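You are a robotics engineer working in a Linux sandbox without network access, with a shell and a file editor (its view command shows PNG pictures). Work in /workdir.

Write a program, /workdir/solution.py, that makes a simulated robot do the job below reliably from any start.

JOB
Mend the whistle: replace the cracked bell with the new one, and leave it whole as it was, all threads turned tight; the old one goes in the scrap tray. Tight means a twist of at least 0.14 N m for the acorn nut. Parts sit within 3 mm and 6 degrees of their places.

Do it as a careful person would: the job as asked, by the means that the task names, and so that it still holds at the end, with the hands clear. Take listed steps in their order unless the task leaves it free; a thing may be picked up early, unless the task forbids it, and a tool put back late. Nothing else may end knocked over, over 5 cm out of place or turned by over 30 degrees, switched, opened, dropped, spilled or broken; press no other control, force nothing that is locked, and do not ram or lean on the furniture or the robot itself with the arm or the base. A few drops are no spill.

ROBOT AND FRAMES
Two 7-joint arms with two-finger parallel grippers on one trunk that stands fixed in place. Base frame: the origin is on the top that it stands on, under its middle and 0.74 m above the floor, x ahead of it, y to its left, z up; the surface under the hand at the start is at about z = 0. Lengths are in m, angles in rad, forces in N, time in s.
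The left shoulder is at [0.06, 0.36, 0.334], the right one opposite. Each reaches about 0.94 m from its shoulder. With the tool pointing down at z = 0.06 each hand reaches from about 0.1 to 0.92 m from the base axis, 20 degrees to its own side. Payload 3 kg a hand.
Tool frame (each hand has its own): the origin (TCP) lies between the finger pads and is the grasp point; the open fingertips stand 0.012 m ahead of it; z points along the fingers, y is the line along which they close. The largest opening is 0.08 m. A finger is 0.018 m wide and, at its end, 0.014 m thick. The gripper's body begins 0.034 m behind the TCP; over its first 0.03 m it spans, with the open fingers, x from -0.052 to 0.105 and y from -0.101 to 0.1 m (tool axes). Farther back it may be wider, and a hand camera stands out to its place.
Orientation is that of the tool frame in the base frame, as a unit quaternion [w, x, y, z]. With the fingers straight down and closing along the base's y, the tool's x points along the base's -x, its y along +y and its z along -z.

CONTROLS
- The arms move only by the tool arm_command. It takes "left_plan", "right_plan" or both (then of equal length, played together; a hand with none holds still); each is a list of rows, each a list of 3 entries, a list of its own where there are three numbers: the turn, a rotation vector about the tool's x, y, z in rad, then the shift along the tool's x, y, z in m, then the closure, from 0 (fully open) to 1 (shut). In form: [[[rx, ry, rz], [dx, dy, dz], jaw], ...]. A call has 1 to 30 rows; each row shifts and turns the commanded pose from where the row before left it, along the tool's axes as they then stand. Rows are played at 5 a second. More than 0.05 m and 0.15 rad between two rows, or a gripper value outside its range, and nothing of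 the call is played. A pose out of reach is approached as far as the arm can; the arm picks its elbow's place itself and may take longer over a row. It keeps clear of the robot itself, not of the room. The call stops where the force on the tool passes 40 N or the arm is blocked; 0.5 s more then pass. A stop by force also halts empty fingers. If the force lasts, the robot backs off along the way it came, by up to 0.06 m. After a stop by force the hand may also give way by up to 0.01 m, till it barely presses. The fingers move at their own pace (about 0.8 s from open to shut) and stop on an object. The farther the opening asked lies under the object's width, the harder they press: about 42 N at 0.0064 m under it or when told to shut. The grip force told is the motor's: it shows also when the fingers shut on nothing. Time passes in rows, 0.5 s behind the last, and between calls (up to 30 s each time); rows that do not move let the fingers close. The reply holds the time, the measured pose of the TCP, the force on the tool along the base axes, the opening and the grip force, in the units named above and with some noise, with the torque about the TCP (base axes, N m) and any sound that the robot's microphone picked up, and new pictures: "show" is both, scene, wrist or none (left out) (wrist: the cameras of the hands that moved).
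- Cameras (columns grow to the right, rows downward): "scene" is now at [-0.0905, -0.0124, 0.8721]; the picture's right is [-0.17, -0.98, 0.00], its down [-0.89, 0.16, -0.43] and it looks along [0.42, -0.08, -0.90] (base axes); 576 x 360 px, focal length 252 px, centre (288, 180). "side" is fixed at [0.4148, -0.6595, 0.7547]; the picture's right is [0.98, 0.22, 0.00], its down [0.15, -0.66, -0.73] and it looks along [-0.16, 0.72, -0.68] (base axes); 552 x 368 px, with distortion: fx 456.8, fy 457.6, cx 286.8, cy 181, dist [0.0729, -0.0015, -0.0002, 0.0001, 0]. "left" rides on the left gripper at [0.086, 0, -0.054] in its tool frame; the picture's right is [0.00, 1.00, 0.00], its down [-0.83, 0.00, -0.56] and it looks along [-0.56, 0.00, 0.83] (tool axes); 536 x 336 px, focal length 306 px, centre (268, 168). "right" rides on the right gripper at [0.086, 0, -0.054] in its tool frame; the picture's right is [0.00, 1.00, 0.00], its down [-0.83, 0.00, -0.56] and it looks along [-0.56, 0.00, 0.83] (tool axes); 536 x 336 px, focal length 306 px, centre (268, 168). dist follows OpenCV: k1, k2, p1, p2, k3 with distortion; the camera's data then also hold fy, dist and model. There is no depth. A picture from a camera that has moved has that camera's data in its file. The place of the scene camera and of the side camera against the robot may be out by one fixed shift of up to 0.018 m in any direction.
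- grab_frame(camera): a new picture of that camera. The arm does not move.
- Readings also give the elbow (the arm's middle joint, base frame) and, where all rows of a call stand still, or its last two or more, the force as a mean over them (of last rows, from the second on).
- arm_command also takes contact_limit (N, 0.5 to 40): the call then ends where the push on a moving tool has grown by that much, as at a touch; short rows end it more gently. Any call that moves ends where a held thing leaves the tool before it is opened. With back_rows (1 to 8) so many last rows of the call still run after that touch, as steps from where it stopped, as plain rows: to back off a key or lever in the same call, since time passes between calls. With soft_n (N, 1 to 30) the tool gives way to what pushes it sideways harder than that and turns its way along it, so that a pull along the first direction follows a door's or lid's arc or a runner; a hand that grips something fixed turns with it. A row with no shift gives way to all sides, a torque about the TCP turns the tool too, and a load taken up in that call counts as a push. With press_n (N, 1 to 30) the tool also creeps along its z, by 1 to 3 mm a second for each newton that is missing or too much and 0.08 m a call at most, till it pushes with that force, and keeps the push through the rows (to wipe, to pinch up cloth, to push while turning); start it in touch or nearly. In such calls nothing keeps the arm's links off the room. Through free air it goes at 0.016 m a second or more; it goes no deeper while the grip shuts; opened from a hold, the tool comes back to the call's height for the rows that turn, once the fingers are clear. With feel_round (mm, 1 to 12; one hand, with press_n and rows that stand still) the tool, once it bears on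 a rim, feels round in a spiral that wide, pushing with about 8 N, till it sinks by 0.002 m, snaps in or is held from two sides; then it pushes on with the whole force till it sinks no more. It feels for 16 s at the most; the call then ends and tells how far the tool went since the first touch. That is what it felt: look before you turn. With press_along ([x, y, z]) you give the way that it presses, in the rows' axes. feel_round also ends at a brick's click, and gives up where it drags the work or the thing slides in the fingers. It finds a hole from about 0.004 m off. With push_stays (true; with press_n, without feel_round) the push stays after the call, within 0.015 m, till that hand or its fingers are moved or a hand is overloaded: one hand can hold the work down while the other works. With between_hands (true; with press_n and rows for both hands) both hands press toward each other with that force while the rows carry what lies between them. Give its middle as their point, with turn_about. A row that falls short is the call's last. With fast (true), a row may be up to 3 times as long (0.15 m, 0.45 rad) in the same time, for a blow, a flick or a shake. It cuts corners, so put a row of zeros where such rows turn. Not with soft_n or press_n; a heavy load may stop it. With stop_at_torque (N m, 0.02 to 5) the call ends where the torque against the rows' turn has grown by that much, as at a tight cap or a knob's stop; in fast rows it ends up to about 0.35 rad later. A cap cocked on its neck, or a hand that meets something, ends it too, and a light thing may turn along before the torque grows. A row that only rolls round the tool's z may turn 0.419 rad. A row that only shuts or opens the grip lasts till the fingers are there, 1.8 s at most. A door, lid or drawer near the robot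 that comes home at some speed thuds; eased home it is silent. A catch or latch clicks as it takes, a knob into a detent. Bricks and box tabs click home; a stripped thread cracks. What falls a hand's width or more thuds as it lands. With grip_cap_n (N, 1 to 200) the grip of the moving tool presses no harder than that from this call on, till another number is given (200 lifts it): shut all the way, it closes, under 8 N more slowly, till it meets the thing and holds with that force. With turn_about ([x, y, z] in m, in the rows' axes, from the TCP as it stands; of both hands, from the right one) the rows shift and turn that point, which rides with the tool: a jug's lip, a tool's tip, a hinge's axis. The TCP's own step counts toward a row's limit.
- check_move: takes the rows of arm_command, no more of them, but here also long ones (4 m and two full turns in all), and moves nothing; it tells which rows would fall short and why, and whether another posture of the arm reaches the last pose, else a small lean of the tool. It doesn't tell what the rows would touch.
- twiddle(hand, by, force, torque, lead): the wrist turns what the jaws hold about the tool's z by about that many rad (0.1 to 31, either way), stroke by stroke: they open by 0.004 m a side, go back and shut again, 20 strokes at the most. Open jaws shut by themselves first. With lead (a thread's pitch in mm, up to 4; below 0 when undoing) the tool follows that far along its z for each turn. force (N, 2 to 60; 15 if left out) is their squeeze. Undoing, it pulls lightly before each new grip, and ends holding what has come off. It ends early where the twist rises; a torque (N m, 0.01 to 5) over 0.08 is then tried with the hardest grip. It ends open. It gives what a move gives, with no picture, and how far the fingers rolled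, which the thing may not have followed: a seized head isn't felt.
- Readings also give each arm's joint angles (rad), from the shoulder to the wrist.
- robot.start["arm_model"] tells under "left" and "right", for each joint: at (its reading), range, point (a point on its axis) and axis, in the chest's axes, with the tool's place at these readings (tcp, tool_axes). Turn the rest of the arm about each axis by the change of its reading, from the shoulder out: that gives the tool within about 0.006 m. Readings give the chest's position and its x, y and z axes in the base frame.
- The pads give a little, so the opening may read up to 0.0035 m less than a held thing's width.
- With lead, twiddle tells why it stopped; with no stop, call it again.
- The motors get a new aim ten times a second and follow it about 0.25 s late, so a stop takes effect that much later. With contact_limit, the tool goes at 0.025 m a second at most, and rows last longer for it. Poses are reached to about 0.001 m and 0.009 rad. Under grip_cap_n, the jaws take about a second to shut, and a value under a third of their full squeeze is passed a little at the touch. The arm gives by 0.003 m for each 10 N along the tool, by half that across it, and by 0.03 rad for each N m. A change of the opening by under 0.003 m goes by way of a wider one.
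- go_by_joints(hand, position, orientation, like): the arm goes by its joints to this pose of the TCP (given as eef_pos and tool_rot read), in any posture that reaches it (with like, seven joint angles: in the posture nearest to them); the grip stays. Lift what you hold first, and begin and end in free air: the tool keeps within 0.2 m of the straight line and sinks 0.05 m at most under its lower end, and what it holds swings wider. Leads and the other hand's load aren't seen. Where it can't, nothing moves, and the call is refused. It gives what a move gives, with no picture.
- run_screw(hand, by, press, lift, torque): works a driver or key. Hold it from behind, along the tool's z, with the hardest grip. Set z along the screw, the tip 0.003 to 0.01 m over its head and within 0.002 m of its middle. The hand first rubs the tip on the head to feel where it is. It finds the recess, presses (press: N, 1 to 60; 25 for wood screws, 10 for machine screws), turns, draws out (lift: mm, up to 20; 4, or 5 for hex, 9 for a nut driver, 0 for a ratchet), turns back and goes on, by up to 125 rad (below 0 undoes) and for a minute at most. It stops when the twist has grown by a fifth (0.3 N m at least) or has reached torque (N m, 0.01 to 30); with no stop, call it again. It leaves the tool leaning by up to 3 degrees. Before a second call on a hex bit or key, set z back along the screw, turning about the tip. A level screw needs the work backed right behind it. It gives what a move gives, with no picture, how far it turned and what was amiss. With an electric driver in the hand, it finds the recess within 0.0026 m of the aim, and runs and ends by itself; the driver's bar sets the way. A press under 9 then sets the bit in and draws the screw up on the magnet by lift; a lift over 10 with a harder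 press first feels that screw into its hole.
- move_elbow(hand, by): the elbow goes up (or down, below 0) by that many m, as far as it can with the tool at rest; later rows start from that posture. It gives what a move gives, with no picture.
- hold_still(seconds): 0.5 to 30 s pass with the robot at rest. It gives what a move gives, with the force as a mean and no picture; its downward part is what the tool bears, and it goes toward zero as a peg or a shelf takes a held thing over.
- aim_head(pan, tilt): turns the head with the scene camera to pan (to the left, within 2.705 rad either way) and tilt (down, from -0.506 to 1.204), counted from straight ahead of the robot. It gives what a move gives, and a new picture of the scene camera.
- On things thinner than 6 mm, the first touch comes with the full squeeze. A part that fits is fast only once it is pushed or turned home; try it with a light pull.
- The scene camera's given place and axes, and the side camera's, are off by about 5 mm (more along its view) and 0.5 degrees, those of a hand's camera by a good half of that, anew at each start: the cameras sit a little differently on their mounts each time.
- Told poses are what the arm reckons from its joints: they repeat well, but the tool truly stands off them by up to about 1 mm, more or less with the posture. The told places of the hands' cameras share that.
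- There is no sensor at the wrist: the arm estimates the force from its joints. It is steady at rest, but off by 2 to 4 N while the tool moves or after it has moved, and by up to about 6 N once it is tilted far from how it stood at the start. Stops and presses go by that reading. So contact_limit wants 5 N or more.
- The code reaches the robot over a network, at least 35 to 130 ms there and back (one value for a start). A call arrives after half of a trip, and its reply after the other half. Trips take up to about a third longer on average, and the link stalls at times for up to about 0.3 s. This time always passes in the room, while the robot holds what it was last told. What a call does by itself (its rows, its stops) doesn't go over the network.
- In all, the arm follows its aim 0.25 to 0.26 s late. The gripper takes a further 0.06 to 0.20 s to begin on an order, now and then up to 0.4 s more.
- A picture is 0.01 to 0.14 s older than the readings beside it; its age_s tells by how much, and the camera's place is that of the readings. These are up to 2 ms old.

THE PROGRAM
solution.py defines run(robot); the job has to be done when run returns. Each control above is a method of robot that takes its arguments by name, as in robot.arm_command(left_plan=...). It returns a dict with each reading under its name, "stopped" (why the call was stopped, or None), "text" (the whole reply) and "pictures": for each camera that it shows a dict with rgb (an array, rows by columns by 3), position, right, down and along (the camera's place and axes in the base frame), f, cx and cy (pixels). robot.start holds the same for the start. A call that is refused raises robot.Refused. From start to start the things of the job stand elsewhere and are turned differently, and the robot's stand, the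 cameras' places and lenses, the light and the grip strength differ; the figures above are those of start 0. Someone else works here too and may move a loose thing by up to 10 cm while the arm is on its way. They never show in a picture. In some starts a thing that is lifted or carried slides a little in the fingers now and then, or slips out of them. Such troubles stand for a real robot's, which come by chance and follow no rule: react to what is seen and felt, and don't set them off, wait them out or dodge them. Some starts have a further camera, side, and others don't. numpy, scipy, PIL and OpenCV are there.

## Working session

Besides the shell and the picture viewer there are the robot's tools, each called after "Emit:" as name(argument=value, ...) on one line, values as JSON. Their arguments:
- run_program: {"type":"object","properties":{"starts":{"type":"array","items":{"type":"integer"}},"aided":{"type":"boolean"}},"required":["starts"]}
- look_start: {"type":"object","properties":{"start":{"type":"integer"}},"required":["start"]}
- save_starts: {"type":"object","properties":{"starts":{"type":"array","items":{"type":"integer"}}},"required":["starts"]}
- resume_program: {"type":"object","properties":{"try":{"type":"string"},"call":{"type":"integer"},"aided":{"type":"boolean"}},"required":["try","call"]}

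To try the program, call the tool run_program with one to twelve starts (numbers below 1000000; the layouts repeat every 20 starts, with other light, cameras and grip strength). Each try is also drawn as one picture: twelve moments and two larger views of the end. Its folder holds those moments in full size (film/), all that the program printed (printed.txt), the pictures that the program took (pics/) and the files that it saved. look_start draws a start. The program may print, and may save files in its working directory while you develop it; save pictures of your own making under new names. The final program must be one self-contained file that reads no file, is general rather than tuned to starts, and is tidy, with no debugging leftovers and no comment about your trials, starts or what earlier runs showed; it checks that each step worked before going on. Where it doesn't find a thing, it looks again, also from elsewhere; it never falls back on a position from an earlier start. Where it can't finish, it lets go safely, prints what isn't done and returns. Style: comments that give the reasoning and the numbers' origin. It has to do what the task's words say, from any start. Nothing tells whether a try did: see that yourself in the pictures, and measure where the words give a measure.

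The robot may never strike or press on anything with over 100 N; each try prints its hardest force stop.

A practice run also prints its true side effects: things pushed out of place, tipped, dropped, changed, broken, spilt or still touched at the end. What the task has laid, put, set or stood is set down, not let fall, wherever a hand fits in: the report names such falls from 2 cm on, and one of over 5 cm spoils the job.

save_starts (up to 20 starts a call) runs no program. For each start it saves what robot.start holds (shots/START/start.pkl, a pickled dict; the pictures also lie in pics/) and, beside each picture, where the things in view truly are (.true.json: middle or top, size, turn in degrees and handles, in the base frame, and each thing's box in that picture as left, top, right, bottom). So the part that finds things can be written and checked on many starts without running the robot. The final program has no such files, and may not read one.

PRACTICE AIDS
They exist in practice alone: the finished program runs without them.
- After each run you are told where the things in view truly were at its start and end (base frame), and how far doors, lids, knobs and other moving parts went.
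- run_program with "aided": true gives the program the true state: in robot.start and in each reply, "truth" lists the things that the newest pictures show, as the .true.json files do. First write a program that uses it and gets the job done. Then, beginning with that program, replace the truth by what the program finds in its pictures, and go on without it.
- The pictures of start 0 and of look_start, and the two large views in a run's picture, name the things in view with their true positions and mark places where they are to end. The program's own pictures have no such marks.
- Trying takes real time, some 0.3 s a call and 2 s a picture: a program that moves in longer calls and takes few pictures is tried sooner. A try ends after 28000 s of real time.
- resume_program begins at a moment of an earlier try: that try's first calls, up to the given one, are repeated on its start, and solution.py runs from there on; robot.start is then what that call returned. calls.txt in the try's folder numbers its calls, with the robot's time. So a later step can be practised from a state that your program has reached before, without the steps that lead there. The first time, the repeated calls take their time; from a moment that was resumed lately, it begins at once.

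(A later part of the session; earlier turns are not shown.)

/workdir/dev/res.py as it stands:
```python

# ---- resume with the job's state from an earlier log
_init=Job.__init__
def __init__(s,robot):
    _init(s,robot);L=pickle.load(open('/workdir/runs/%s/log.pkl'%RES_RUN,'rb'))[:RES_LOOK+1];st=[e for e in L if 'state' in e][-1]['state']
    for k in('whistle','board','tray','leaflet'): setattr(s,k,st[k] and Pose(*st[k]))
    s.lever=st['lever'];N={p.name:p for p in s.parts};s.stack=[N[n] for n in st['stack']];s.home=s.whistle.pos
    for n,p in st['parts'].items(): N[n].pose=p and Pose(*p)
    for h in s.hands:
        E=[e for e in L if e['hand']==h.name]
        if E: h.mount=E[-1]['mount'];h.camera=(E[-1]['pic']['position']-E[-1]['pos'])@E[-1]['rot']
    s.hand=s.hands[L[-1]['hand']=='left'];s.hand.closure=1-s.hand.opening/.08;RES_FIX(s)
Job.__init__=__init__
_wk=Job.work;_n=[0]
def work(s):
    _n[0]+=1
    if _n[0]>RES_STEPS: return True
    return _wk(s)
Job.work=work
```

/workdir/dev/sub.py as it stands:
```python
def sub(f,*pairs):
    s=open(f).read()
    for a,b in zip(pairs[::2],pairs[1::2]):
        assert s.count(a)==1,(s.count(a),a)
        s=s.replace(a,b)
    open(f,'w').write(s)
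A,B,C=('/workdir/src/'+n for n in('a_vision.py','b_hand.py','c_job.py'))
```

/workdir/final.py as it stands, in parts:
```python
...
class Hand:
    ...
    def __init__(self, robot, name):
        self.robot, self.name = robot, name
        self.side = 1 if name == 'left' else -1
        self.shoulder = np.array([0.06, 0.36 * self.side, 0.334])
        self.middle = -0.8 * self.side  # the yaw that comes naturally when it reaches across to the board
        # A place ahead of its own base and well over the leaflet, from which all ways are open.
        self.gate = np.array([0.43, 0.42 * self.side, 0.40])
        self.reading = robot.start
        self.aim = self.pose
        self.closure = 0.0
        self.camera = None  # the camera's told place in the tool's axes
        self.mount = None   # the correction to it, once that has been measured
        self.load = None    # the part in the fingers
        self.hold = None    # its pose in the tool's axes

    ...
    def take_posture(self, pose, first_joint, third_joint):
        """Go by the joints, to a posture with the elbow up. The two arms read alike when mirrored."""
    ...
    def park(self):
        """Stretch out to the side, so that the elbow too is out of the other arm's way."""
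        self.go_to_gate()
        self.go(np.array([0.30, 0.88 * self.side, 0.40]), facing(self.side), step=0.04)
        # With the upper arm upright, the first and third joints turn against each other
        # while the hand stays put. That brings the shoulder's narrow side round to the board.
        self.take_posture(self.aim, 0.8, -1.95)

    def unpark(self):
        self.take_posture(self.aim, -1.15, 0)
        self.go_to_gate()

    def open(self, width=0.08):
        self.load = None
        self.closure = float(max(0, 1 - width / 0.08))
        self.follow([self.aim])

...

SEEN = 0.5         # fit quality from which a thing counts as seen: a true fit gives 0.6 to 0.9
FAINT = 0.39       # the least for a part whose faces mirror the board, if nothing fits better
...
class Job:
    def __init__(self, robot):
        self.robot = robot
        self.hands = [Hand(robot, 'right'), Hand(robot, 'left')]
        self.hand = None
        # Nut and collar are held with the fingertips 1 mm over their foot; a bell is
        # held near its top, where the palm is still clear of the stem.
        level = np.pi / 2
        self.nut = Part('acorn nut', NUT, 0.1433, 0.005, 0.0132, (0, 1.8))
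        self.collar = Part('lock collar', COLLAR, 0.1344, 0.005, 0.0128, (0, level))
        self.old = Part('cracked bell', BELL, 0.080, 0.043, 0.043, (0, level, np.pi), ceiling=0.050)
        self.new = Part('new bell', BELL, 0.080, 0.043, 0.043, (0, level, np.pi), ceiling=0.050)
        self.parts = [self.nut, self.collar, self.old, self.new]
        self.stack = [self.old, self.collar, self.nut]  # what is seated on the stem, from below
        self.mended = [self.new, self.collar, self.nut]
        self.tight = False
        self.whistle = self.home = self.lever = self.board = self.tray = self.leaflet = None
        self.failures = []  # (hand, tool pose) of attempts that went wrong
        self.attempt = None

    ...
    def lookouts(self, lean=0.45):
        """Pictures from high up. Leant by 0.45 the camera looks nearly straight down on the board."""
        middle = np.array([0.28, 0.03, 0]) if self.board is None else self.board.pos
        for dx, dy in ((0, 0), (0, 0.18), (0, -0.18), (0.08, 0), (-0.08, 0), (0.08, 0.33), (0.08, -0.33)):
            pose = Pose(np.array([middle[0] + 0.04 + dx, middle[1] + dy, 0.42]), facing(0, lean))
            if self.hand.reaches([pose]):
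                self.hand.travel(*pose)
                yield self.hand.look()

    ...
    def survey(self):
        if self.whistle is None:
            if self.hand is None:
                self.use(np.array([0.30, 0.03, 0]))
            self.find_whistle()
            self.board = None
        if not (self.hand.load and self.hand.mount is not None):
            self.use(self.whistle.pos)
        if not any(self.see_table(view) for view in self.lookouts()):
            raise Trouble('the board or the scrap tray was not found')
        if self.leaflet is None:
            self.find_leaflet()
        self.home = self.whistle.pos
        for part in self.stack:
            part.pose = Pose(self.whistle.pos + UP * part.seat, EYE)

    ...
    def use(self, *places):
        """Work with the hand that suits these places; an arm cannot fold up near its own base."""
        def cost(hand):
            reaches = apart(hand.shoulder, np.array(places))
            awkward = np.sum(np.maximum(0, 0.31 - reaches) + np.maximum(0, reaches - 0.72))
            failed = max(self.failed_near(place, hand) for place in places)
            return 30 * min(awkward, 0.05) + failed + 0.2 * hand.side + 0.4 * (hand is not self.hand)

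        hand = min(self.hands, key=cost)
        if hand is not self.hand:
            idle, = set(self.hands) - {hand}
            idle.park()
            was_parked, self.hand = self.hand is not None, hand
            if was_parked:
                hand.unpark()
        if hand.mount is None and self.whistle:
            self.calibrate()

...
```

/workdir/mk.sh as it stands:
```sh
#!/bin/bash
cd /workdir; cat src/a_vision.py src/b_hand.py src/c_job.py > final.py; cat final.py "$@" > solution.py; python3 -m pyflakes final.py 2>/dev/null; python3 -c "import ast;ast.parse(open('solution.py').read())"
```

```bash
cd /workdir; python3 - <<'E'
import sys;sys.path.insert(0,'dev')
from sub import *
sub(B,"""        self.closure = 0.0
        self.camera = None""","""        self.closure = 0.0
        self.parked = False
        self.camera = None""","""        self.take_posture(self.aim, 0.8, -1.95)

    def unpark(self):
""","""        self.take_posture(self.aim, 0.8, -1.95)
        self.parked = True

    def unpark(self):
        self.parked = False
""")
sub(C,"""        self.hand = None
""","""        self.hand = self.hands[0]  # one hand works at a time
""","""            if self.hand is None:
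                self.use(np.array([0.30, 0.03, 0]))
""","""            if self.home is None:
                self.use(AHEAD)
""","""        middle = np.array([0.28, 0.03, 0]) if self.board is None else self.board.pos
""","""        middle = AHEAD if self.board is None else self.board.pos
""","""        if hand is not self.hand:
            idle, = set(self.hands) - {hand}
            idle.park()
            was_parked, self.hand = self.hand is not None, hand
            if was_parked:
                hand.unpark()
""","""        idle, = set(self.hands) - {hand}
        if not idle.parked:
            idle.park()
        self.hand = hand
        if hand.parked:
            hand.unpark()
""","""SEEN = 0.5 ""","""AHEAD = np.array([0.28, 0.03, 0])  # the middle of the table between the arms, where the search begins
SEEN = 0.5 """)
s=open('dev/res.py').read()
if 'parked' not in s: open('dev/res.py','w').write(s.replace("RES_FIX(s)","s.hands[L[-1]['hand']!='left'].parked=True;RES_FIX(s)"))
E
./mk.sh dev/probe.py; awk 'length>120' final.py; sed -n '/# -* job/,/^class Part/p' final.py
```

```text
# ----------------------------------------------------------------------- job

AHEAD = np.array([0.28, 0.03, 0])  # the middle of the table between the arms, where the search begins
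SEEN = 0.5         # fit quality from which a thing counts as seen: a true fit gives 0.6 to 0.9
FAINT = 0.39       # the least for a part whose faces mirror the board, if nothing fits better
OVER_STEM = 0.21   # TCP height for a look at the stem: clear of a part perched on its tip
PITCH = 0.00125    # the stem's end is an M8 thread
STROKE = 3.0       # what the wrist turns in one go
LEAD = PITCH * STROKE / (2 * np.pi)
MOST_STROKES = 26  # twice the strokes that the thread is long
RUN_DOWN = 12      # N of grip: slips on the seated nut before the whistle turns
PULL_TIGHT = 30    # N of grip: gives over 0.2 N m; with more, the loose whistle turns along
JUST_TIGHT = 15    # N of grip that slips when the nut resists with the 0.14 N m asked for


class Part:
```

Emit:
run_program(starts=[210,211,212,213,214,215,216,217,218,219,228,237], aided=true)

```text
start 210: the program ran to its end; ended at 1126 s after 745 calls; force stops 0; side effects: none; picture: runs/076_start210/film.png
truly, at the start (base frame, m): new bell middle [0.211, 0.24, 0.036], turned 125.0 degrees; lock collar middle [0.26, 0.07, 0.147], turned -90.0 degrees; acorn nut middle [0.26, 0.07, 0.167], turned -90.0 degrees; cracked bell middle [0.26, 0.07, 0.116], turned -90.0 degrees; scrap tray top [0.25, -0.08, 0.013], turned 90.0 degrees; leaflet middle [0.511, 0.143, 0.133], turned -91.0 degrees; whistle body middle [0.26, 0.069, 0.085], turned -90.0 degrees
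truly, at the end (base frame, m): new bell middle [0.257, 0.07, 0.116], turned 99.0 degrees; lock collar middle [0.257, 0.07, 0.147], turned -44.0 degrees; acorn nut middle [0.257, 0.07, 0.167], turned -6.0 degrees; cracked bell middle [0.249, -0.078, 0.04], turned -63.0 degrees; scrap tray top [0.25, -0.08, 0.013], turned 90.0 degrees; leaflet middle [0.511, 0.143, 0.133], turned -91.0 degrees
Trouble: the new bell slipped out of the fingers.
Trouble: the new bell slipped out of the fingers.
The whistle is mended.

start 211: the program ran to its end; ended at 937 s after 699 calls; force stops 0; side effects: none; picture: runs/076_start211/film.png
truly, at the start (base frame, m): new bell middle [0.281, 0.283, 0.036], turned -159.0 degrees; lock collar middle [0.36, 0.12, 0.147], turned -90.0 degrees; acorn nut middle [0.36, 0.12, 0.167], turned -90.0 degrees; cracked bell middle [0.36, 0.12, 0.116], turned -90.0 degrees; scrap tray top [0.35, -0.03, 0.013], turned 90.0 degrees; leaflet middle [0.593, 0.022, 0.133], turned -93.0 degrees; scrap tray middle [0.35, -0.03, 0.023], turned -90.0 degrees; whistle body middle [0.36, 0.119, 0.085], turned -90.0 degrees; whistle board middle [0.35, 0.12, 0.005], turned -90.0 degrees
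truly, at the end (base frame, m): new bell middle [0.359, 0.12, 0.116], turned 176.0 degrees; lock collar middle [0.359, 0.12, 0.147], turned -48.0 degrees; acorn nut middle [0.359, 0.12, 0.167], turned 20.0 degrees; cracked bell middle [0.35, -0.029, 0.04], turned -67.0 degrees; scrap tray top [0.35, -0.03, 0.013], turned 90.0 degrees
The whistle is mended.

start 212: the program ran to its end; ended at 917 s after 687 calls; force stops 0; side effects: none; picture: runs/076_start212/film.png
truly, at the start (base frame, m): new bell middle [0.341, 0.152, 0.036], turned 153.0 degrees; lock collar middle [0.26, 0.02, 0.147], turned -90.0 degrees; acorn nut middle [0.26, 0.02, 0.167], turned -90.0 degrees; cracked bell middle [0.26, 0.02, 0.116], turned -90.0 degrees; scrap tray top [0.25, -0.13, 0.013], turned 90.0 degrees; leaflet middle [0.511, -0.029, 0.133], turned -89.0 degrees; scrap tray middle [0.25, -0.13, 0.023], turned -90.0 degrees
truly, at the end (base frame, m): new bell middle [0.259, 0.019, 0.116], turned 124.0 degrees; lock collar middle [0.259, 0.019, 0.147], turned 44.0 degrees; acorn nut middle [0.258, 0.019, 0.167], turned 19.0 degrees; cracked bell middle [0.249, -0.128, 0.04], turned -68.0 degrees; scrap tray top [0.25, -0.13, 0.013], turned 90.0 degrees
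Trouble: the lock collar slipped out of the fingers.
The whistle is mended.

start 213: the program ran to its end; ended at 868 s after 660 calls; force stops 0; side effects: none; picture: runs/076_start213/film.png
truly, at the start (base frame, m): new bell middle [0.268, 0.256, 0.036], turned 159.0 degrees; lock collar middle [0.21, 0.07, 0.147], turned -90.0 degrees; acorn nut middle [0.21, 0.07, 0.167], turned -90.0 degrees; cracked bell middle [0.21, 0.07, 0.116], turned -90.0 degrees; scrap tray top [0.2, -0.08, 0.013], turned 90.0 degrees; leaflet middle [0.43, 0.178, 0.133], turned -93.0 degrees
truly, at the end (base frame, m): new bell middle [0.209, 0.07, 0.116], turned 133.0 degrees; lock collar middle [0.209, 0.07, 0.147], turned -93.0 degrees; acorn nut middle [0.209, 0.07, 0.167], turned 46.0 degrees; cracked bell middle [0.201, -0.079, 0.04], turned -67.0 degrees; scrap tray top [0.2, -0.079, 0.013], turned 90.0 degrees
The whistle is mended.

start 214: the program ran to its end; ended at 874 s after 659 calls; force stops 0; side effects: none; picture: runs/076_start214/film.png
truly, at the start (base frame, m): new bell middle [0.224, 0.23, 0.036], turned 146.0 degrees; lock collar middle [0.26, 0.07, 0.147], turned -90.0 degrees; acorn nut middle [0.26, 0.07, 0.167], turned -90.0 degrees; cracked bell middle [0.26, 0.07, 0.116], turned -90.0 degrees; scrap tray top [0.25, -0.08, 0.013], turned 90.0 degrees; leaflet middle [0.481, 0.079, 0.133], turned -93.0 degrees; scrap tray middle [0.25, -0.08, 0.023], turned -90.0 degrees; whistle body middle [0.26, 0.069, 0.085], turned -90.0 degrees; whistle board middle [0.25, 0.07, 0.005], turned -90.0 degrees
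truly, at the end (base frame, m): new bell middle [0.26, 0.07, 0.116], turned 122.0 degrees; lock collar middle [0.26, 0.07, 0.147], turned -84.0 degrees; acorn nut middle [0.259, 0.07, 0.167], turned 1.0 degrees; cracked bell middle [0.249, -0.075, 0.04], turned -61.0 degrees; scrap tray top [0.25, -0.08, 0.013], turned 90.0 degrees
The whistle is mended.

start 215: the program ran to its end; ended at 1591 s after 992 calls; force stops 0; side effects: none; picture: runs/076_start215/film.png
truly, at the start (base frame, m): new bell middle [0.303, 0.24, 0.036], turned 79.0 degrees; lock collar middle [0.26, 0.07, 0.147], turned -90.0 degrees; acorn nut middle [0.26, 0.07, 0.167], turned -90.0 degrees; cracked bell middle [0.26, 0.07, 0.116], turned -90.0 degrees; scrap tray top [0.25, -0.08, 0.013], turned 90.0 degrees; leaflet middle [0.517, -0.037, 0.133], turned -91.0 degrees; whistle body middle [0.26, 0.069, 0.085], turned -90.0 degrees
truly, at the end (base frame, m): new bell middle [0.26, 0.069, 0.116], turned -19.0 degrees; lock collar middle [0.26, 0.069, 0.147], turned -83.0 degrees; acorn nut middle [0.26, 0.069, 0.167], turned 39.0 degrees; cracked bell middle [0.25, -0.079, 0.04], turned -65.0 degrees; scrap tray top [0.25, -0.08, 0.013], turned 90.0 degrees
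Trouble: the new bell slipped out of the fingers.
Trouble: the lock collar slipped out of the fingers.
Trouble: the acorn nut slipped out of the fingers.
The whistle is mended.

start 216: the program ran to its end; ended at 1313 s after 852 calls; force stops 0; side effects: none; picture: runs/076_start216/film.png
truly, at the start (base frame, m): new bell middle [0.224, 0.187, 0.036], turned -13.0 degrees; lock collar middle [0.26, 0.07, 0.147], turned -90.0 degrees; acorn nut middle [0.26, 0.07, 0.167], turned -90.0 degrees; cracked bell middle [0.26, 0.07, 0.116], turned -90.0 degrees; scrap tray top [0.25, -0.08, 0.013], turned 90.0 degrees; leaflet middle [0.517, 0.062, 0.133], turned -88.0 degrees; whistle body middle [0.26, 0.069, 0.085], turned -90.0 degrees; scrap tray middle [0.25, -0.08, 0.023], turned -90.0 degrees; whistle board middle [0.25, 0.07, 0.005], turned -90.0 degrees
truly, at the end (base frame, m): new bell middle [0.259, 0.071, 0.116], turned -63.0 degrees; lock collar middle [0.26, 0.071, 0.147], turned -87.0 degrees; acorn nut middle [0.259, 0.071, 0.167], turned 89.0 degrees; cracked bell middle [0.25, -0.08, 0.04], turned -66.0 degrees; scrap tray top [0.25, -0.08, 0.013], turned 90.0 degrees
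Trouble: the acorn nut slipped out of the fingers.
Trouble: the acorn nut slipped out of the fingers.
The whistle is mended.

start 217: the program ran to its end; ended at 844 s after 666 calls; force stops 0; side effects: none; picture: runs/076_start217/film.png
truly, at the start (base frame, m): new bell middle [0.233, 0.224, 0.036], turned 81.0 degrees; lock collar middle [0.21, 0.07, 0.147], turned -90.0 degrees; acorn nut middle [0.21, 0.07, 0.167], turned -90.0 degrees; cracked bell middle [0.21, 0.07, 0.116], turned -90.0 degrees; scrap tray top [0.2, -0.08, 0.013], turned 90.0 degrees; leaflet middle [0.465, 0.143, 0.133], turned -92.0 degrees; whistle body middle [0.21, 0.069, 0.085], turned -90.0 degrees; scrap tray middle [0.2, -0.08, 0.023], turned -90.0 degrees
truly, at the end (base frame, m): new bell middle [0.209, 0.071, 0.116], turned 56.0 degrees; lock collar middle [0.209, 0.071, 0.147], turned -22.0 degrees; acorn nut middle [0.209, 0.071, 0.167], turned 6.0 degrees; cracked bell middle [0.201, -0.081, 0.04], turned -67.0 degrees; scrap tray top [0.2, -0.079, 0.013], turned 90.0 degrees
The whistle is mended.

start 218: the program ran to its end; ended at 1414 s after 842 calls; force stops 0; side effects: none; picture: runs/076_start218/film.png
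truly, at the start (base frame, m): new bell middle [0.316, 0.064, 0.036], turned -131.0 degrees; lock collar middle [0.31, -0.03, 0.147], turned -90.0 degrees; acorn nut middle [0.31, -0.03, 0.167], turned -90.0 degrees; cracked bell middle [0.31, -0.03, 0.116], turned -90.0 degrees; scrap tray top [0.3, -0.18, 0.013], turned 90.0 degrees; leaflet middle [0.544, 0.067, 0.133], turned -96.0 degrees; scrap tray middle [0.3, -0.18, 0.023], turned -90.0 degrees; whistle body middle [0.31, -0.031, 0.085], turned -90.0 degrees
truly, at the end (base frame, m): new bell middle [0.31, -0.03, 0.116], turned -99.0 degrees; lock collar middle [0.31, -0.031, 0.147], turned -77.0 degrees; acorn nut middle [0.31, -0.031, 0.167], turned -20.0 degrees; cracked bell middle [0.301, -0.177, 0.04], turned -68.0 degrees; scrap tray top [0.3, -0.18, 0.013], turned 90.0 degrees
Trouble: the acorn nut slipped out of the fingers.
Trouble: the new bell slipped out of the fingers.
Trouble: the lock collar slipped out of the fingers.
Trouble: the lock collar is not where it was.
Trouble: the lock collar slipped out of the fingers.
The whistle is mended.

start 219: the program ran to its end; ended at 4706 s after 2019 calls; force stops 0; side effects: none; picture: runs/076_start219/film.png
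truly, at the start (base frame, m): new bell middle [0.273, 0.172, 0.036], turned -57.0 degrees; lock collar middle [0.36, 0.07, 0.147], turned -90.0 degrees; acorn nut middle [0.36, 0.07, 0.167], turned -90.0 degrees; cracked bell middle [0.36, 0.07, 0.116], turned -90.0 degrees; scrap tray top [0.35, -0.08, 0.013], turned 90.0 degrees; leaflet middle [0.573, -0.005, 0.133], turned -88.0 degrees; scrap tray middle [0.35, -0.08, 0.023], turned -90.0 degrees; whistle body middle [0.36, 0.069, 0.085], turned -90.0 degrees; whistle board middle [0.35, 0.07, 0.005], turned -90.0 degrees
truly, at the end (base frame, m): new bell middle [0.273, 0.172, 0.036], turned -57.0 degrees; lock collar middle [0.36, 0.069, 0.148], turned -89.0 degrees; acorn nut middle [0.368, 0.123, 0.026], turned -142.0 degrees; cracked bell middle [0.36, 0.069, 0.116], turned -89.0 degrees; scrap tray top [0.35, -0.08, 0.013], turned 90.0 degrees
Trouble: the acorn nut slipped out of the fingers.
Trouble: the right hand stopped 172 mm short of its aim.
Trouble: the acorn nut is not where it was.
Trouble: the acorn nut was not found.
Trouble: the right hand stopped 161 mm short of its aim.
Trouble: the acorn nut is not where it was.
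Trouble: the acorn nut is not where it was.
Trouble: the acorn nut was not found.
Trouble: the acorn nut was not found.
Trouble: the acorn nut was not found.
Trouble: the acorn nut was not found.
Trouble: the acorn nut was not found.
Trouble: the acorn nut was not found.
Trouble: the acorn nut was not found.
Trouble: the acorn nut was not found.
Not done: the cracked bell is not in the scrap tray; the new bell is not fitted; the lock collar is not fitted; the acorn nut is not fitted; the acorn nut is not tightened.

start 228: the program ran to its end; ended at 920 s after 692 calls; force stops 0; side effects: none; picture: runs/076_start228/film.png
truly, at the start (base frame, m): new bell middle [0.273, 0.135, 0.036], turned 79.0 degrees; lock collar middle [0.21, -0.03, 0.147], turned -90.0 degrees; acorn nut middle [0.21, -0.03, 0.167], turned -90.0 degrees; cracked bell middle [0.21, -0.03, 0.116], turned -90.0 degrees; scrap tray top [0.2, -0.18, 0.013], turned 90.0 degrees; leaflet middle [0.445, 0.035, 0.133], turned -99.0 degrees
truly, at the end (base frame, m): new bell middle [0.21, -0.031, 0.116], turned 53.0 degrees; lock collar middle [0.21, -0.031, 0.147], turned -83.0 degrees; acorn nut middle [0.21, -0.031, 0.167], turned 18.0 degrees; cracked bell middle [0.201, -0.18, 0.04], turned -112.0 degrees; scrap tray top [0.2, -0.18, 0.013], turned 90.0 degrees
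The whistle is mended.

start 237: the program ran to its end; ended at 879 s after 689 calls; force stops 0; side effects: none; picture: runs/076_start237/film.png
truly, at the start (base frame, m): new bell middle [0.233, 0.224, 0.036], turned 81.0 degrees; lock collar middle [0.21, 0.07, 0.147], turned -90.0 degrees; acorn nut middle [0.21, 0.07, 0.167], turned -90.0 degrees; cracked bell middle [0.21, 0.07, 0.116], turned -90.0 degrees; scrap tray top [0.2, -0.08, 0.013], turned 90.0 degrees; leaflet middle [0.465, 0.143, 0.133], turned -92.0 degrees
truly, at the end (base frame, m): new bell middle [0.21, 0.069, 0.116], turned 57.0 degrees; lock collar middle [0.21, 0.069, 0.147], turned -141.0 degrees; acorn nut middle [0.21, 0.069, 0.167], turned 96.0 degrees; cracked bell middle [0.201, -0.08, 0.04], turned -69.0 degrees; scrap tray top [0.2, -0.08, 0.013], turned 90.0 degrees
The whistle is mended.
```

```bash
cd /workdir && ls && cat mk.sh && wc -l src/*.py && python3 dev/sum.py 076 | tail -60
```

```text
crop.py
dev
final.py
good_065.py
lib0.py
lib1.py
mk.sh
mont.py
pics
runs
shots
solution.py
src
src_bak_1215
src_v1
start0
tab.py
#!/bin/bash
cd /workdir; cat src/a_vision.py src/b_hand.py src/c_job.py > final.py; cat final.py "$@" > solution.py; python3 -m pyflakes final.py 2>/dev/null; python3 -c "import ast;ast.parse(open('solution.py').read())"
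  447 src/a_vision.py
  236 src/b_hand.py
  986 src/c_job.py
  170 src/v0.py
 1839 total
     474   ! go travel right [304.  240.4 245.3] to [303.6 240.1 245.4] [1.676, 0.44, -0.557, 1.772, 0.272, 1.004, 0.613] t: 474.2
     474   ! thread_on the new bell slipped out of the fingers
     474   ! put_on the new bell slipped out of the fingers
     770   ! go pick_loose left [174.   40.9  51.4] to [174.2  40.1  52. ] [-0.494, -0.531, 2.025, 2.754, 1.312, 0.497, -0.091] t: 769.
     770   ! pick_loose the lock collar slipped out of the fingers
     770   ! put_on the lock collar slipped out of the fingers
     931   ! go travel left [309.7 158.8 213.2] to [310.2 160.2 245.4] [-0.152, -0.796, 0.951, 2.876, 0.78, 0.963, 0.319] t: 931.4
     931   ! thread_on the acorn nut slipped out of the fingers
     931   ! put_on the acorn nut slipped out of the fingers
076_start216 grip 31.8 left short 0 | -0.18 -165.0 -4.0 ; -0.07 -165.0 -4.0 ; -0.13 -171.0 -5.0 ; -0.09 -174.0 -5.0 ; -0.18 -175.0 -6.0 [-1.2  0.3]
     313    stop [260.4  69.2 246. ]  ['heard: thud'] F [-0.9, 0.1, -1.0]
     313   ! go travel right [260.4  69.2 246. ] to [260.3  70.2 246. ] [0.606, -0.12, 0.525, 2.431, 0.091, 0.812, 0.764] t: 312.8
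     313   ! set_down the acorn nut slipped out of the fingers
     313   ! put_away the acorn nut slipped out of the fingers
     513   ! go travel left [324.4 204.2 149.4] to [325.1 204.5 354.8] [-0.316, -0.586, 1.084, 2.958, 0.897, 0.682, -0.443] t: 512.7
     513   ! set_down the acorn nut slipped out of the fingers
     513   ! put_away the acorn nut slipped out of the fingers
076_start217 grip 35.8  short 0 | -0.24 124.0 -1.0 ; -0.35 118.0 -2.0 ; -0.33 104.0 -2.0 ; -0.30 103.0 -2.0 ; -0.28 98.0 -2.0 [-0.6 -0.3]
076_start218 grip 32.5 left short 0 | -0.18 85.0 -1.0 ; -0.41 83.0 -1.0 ; -0.28 74.0 -2.0 ; 0.13 73.0 -2.0 ; -0.08 72.0 -2.0 [-0.4  0.3]
     333   ! go set_down right [344.1 167.  180.7] to [342.5 166.7  52. ] [0.456, 0.422, 0.654, 2.016, -0.356, 0.815, 0.92] t: 332.8
     333   ! set_down the acorn nut slipped out of the fingers
     333   ! put_away the acorn nut slipped out of the fingers
     568   ! go travel right [315.9  61.7 219.2] to [315.3  62.1 245.3] [-0.557, -0.168, 1.58, 2.382, 0.25, 0.773, 0.244] t: 568.0
     568   ! thread_on the new bell slipped out of the fingers
     568   ! put_on the new bell slipped out of the fingers
     763   ! go pick_loose left [238.8 108.3  52.3] to [239.1 107.4  52. ] [-0.93, -0.298, 2.182, 2.862, 1.166, 0.272, -0.278] t: 763.3
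     763   ! pick_loose the lock collar slipped out of the fingers
     763   ! put_on the lock collar slipped out of the fingers
     854   ! pick_loose the lock collar is not where it was
     854   ! put_on the lock collar is not where it was
     984   ! go pick_loose right [279.2 157.2  51.7] to [279.  156.7  52. ] [-1.119, -0.775, 2.313, 2.086, 0.923, 0.71, 0.169] t: 983.5
     984   ! pick_loose the lock collar slipped out of the fingers
     984   ! put_on the lock collar slipped out of the fingers
076_start219 grip 25.7 left short 0 | 4.64 -74.0 1.0 ; 5.34 99.0 1.0 ; 5.79 -89.0 1.0 ; 6.40 83.0 1.0 ; 6.95 -105.0 0.0 [ 0.3 -0.3]
     305   ! go travel right [378.2 190.9 244.5] to [378.1 190.5 245.2] [0.674, 0.377, 0.414, 1.826, -0.185, 0.974, 0.763] t: 305.1
     305   ! set_down the acorn nut slipped out of the fingers
     305   ! put_away the acorn nut slipped out of the fingers
     576   ! go travel right [ 487.7 -195.   238.4] to [ 487.5 -194.5   66.8] [-1.014, -0.658, 1.569, 2.934, 0.045, -0.571, -2.342] t: 
     576   ! pick_loose the right hand stopped 172 mm short of its aim
     576   ! put_away the right hand stopped 172 mm short of its aim
     651   ! pick_loose the acorn nut is not where it was
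     651   ! put_away the acorn nut is not where it was
     955   ! find the acorn nut was not found
     1390   ! go travel right [ 484.6 -197.2  227.9] to [ 487.5 -194.6   66.8] [-1.033, -0.749, 1.581, 2.937, -0.059, -0.569, -2.185] t
     1390   ! pick_loose the right hand stopped 161 mm short of its aim
     1390   ! put_away the right hand stopped 161 mm short of its aim
     1448   ! pick_loose the acorn nut is not where it was
     1448   ! put_away the acorn nut is not where it was
     1835   ! pick_loose the acorn nut is not where it was
     1835   ! put_away the acorn nut is not where it was
     2213   ! find the acorn nut was not found
     2630   ! find the acorn nut was not found
     2976   ! find the acorn nut was not found
     3412   ! find the acorn nut was not found
     3741   ! find the acorn nut was not found
     4036   ! find the acorn nut was not found
     4384   ! find the acorn nut was not found
     4694   ! find the acorn nut was not found
076_start228 grip 36.0 left short 0 | -0.35 117.0 -1.0 ; -0.31 112.0 -2.0 ; -0.24 111.0 -2.0 ; -0.30 111.0 -2.0 ; -0.33 110.0 -2.0 [-0.4 -0.6]
076_start237 grip 24.9  short 3 | -0.00 -168.0 -2.0 ; -0.10 -169.0 -3.0 ; -0.15 -170.0 -3.0 ; -0.15 -170.0 -3.0 ; -0.19 -171.0 -3.0 [-0.1 -0.1]
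```

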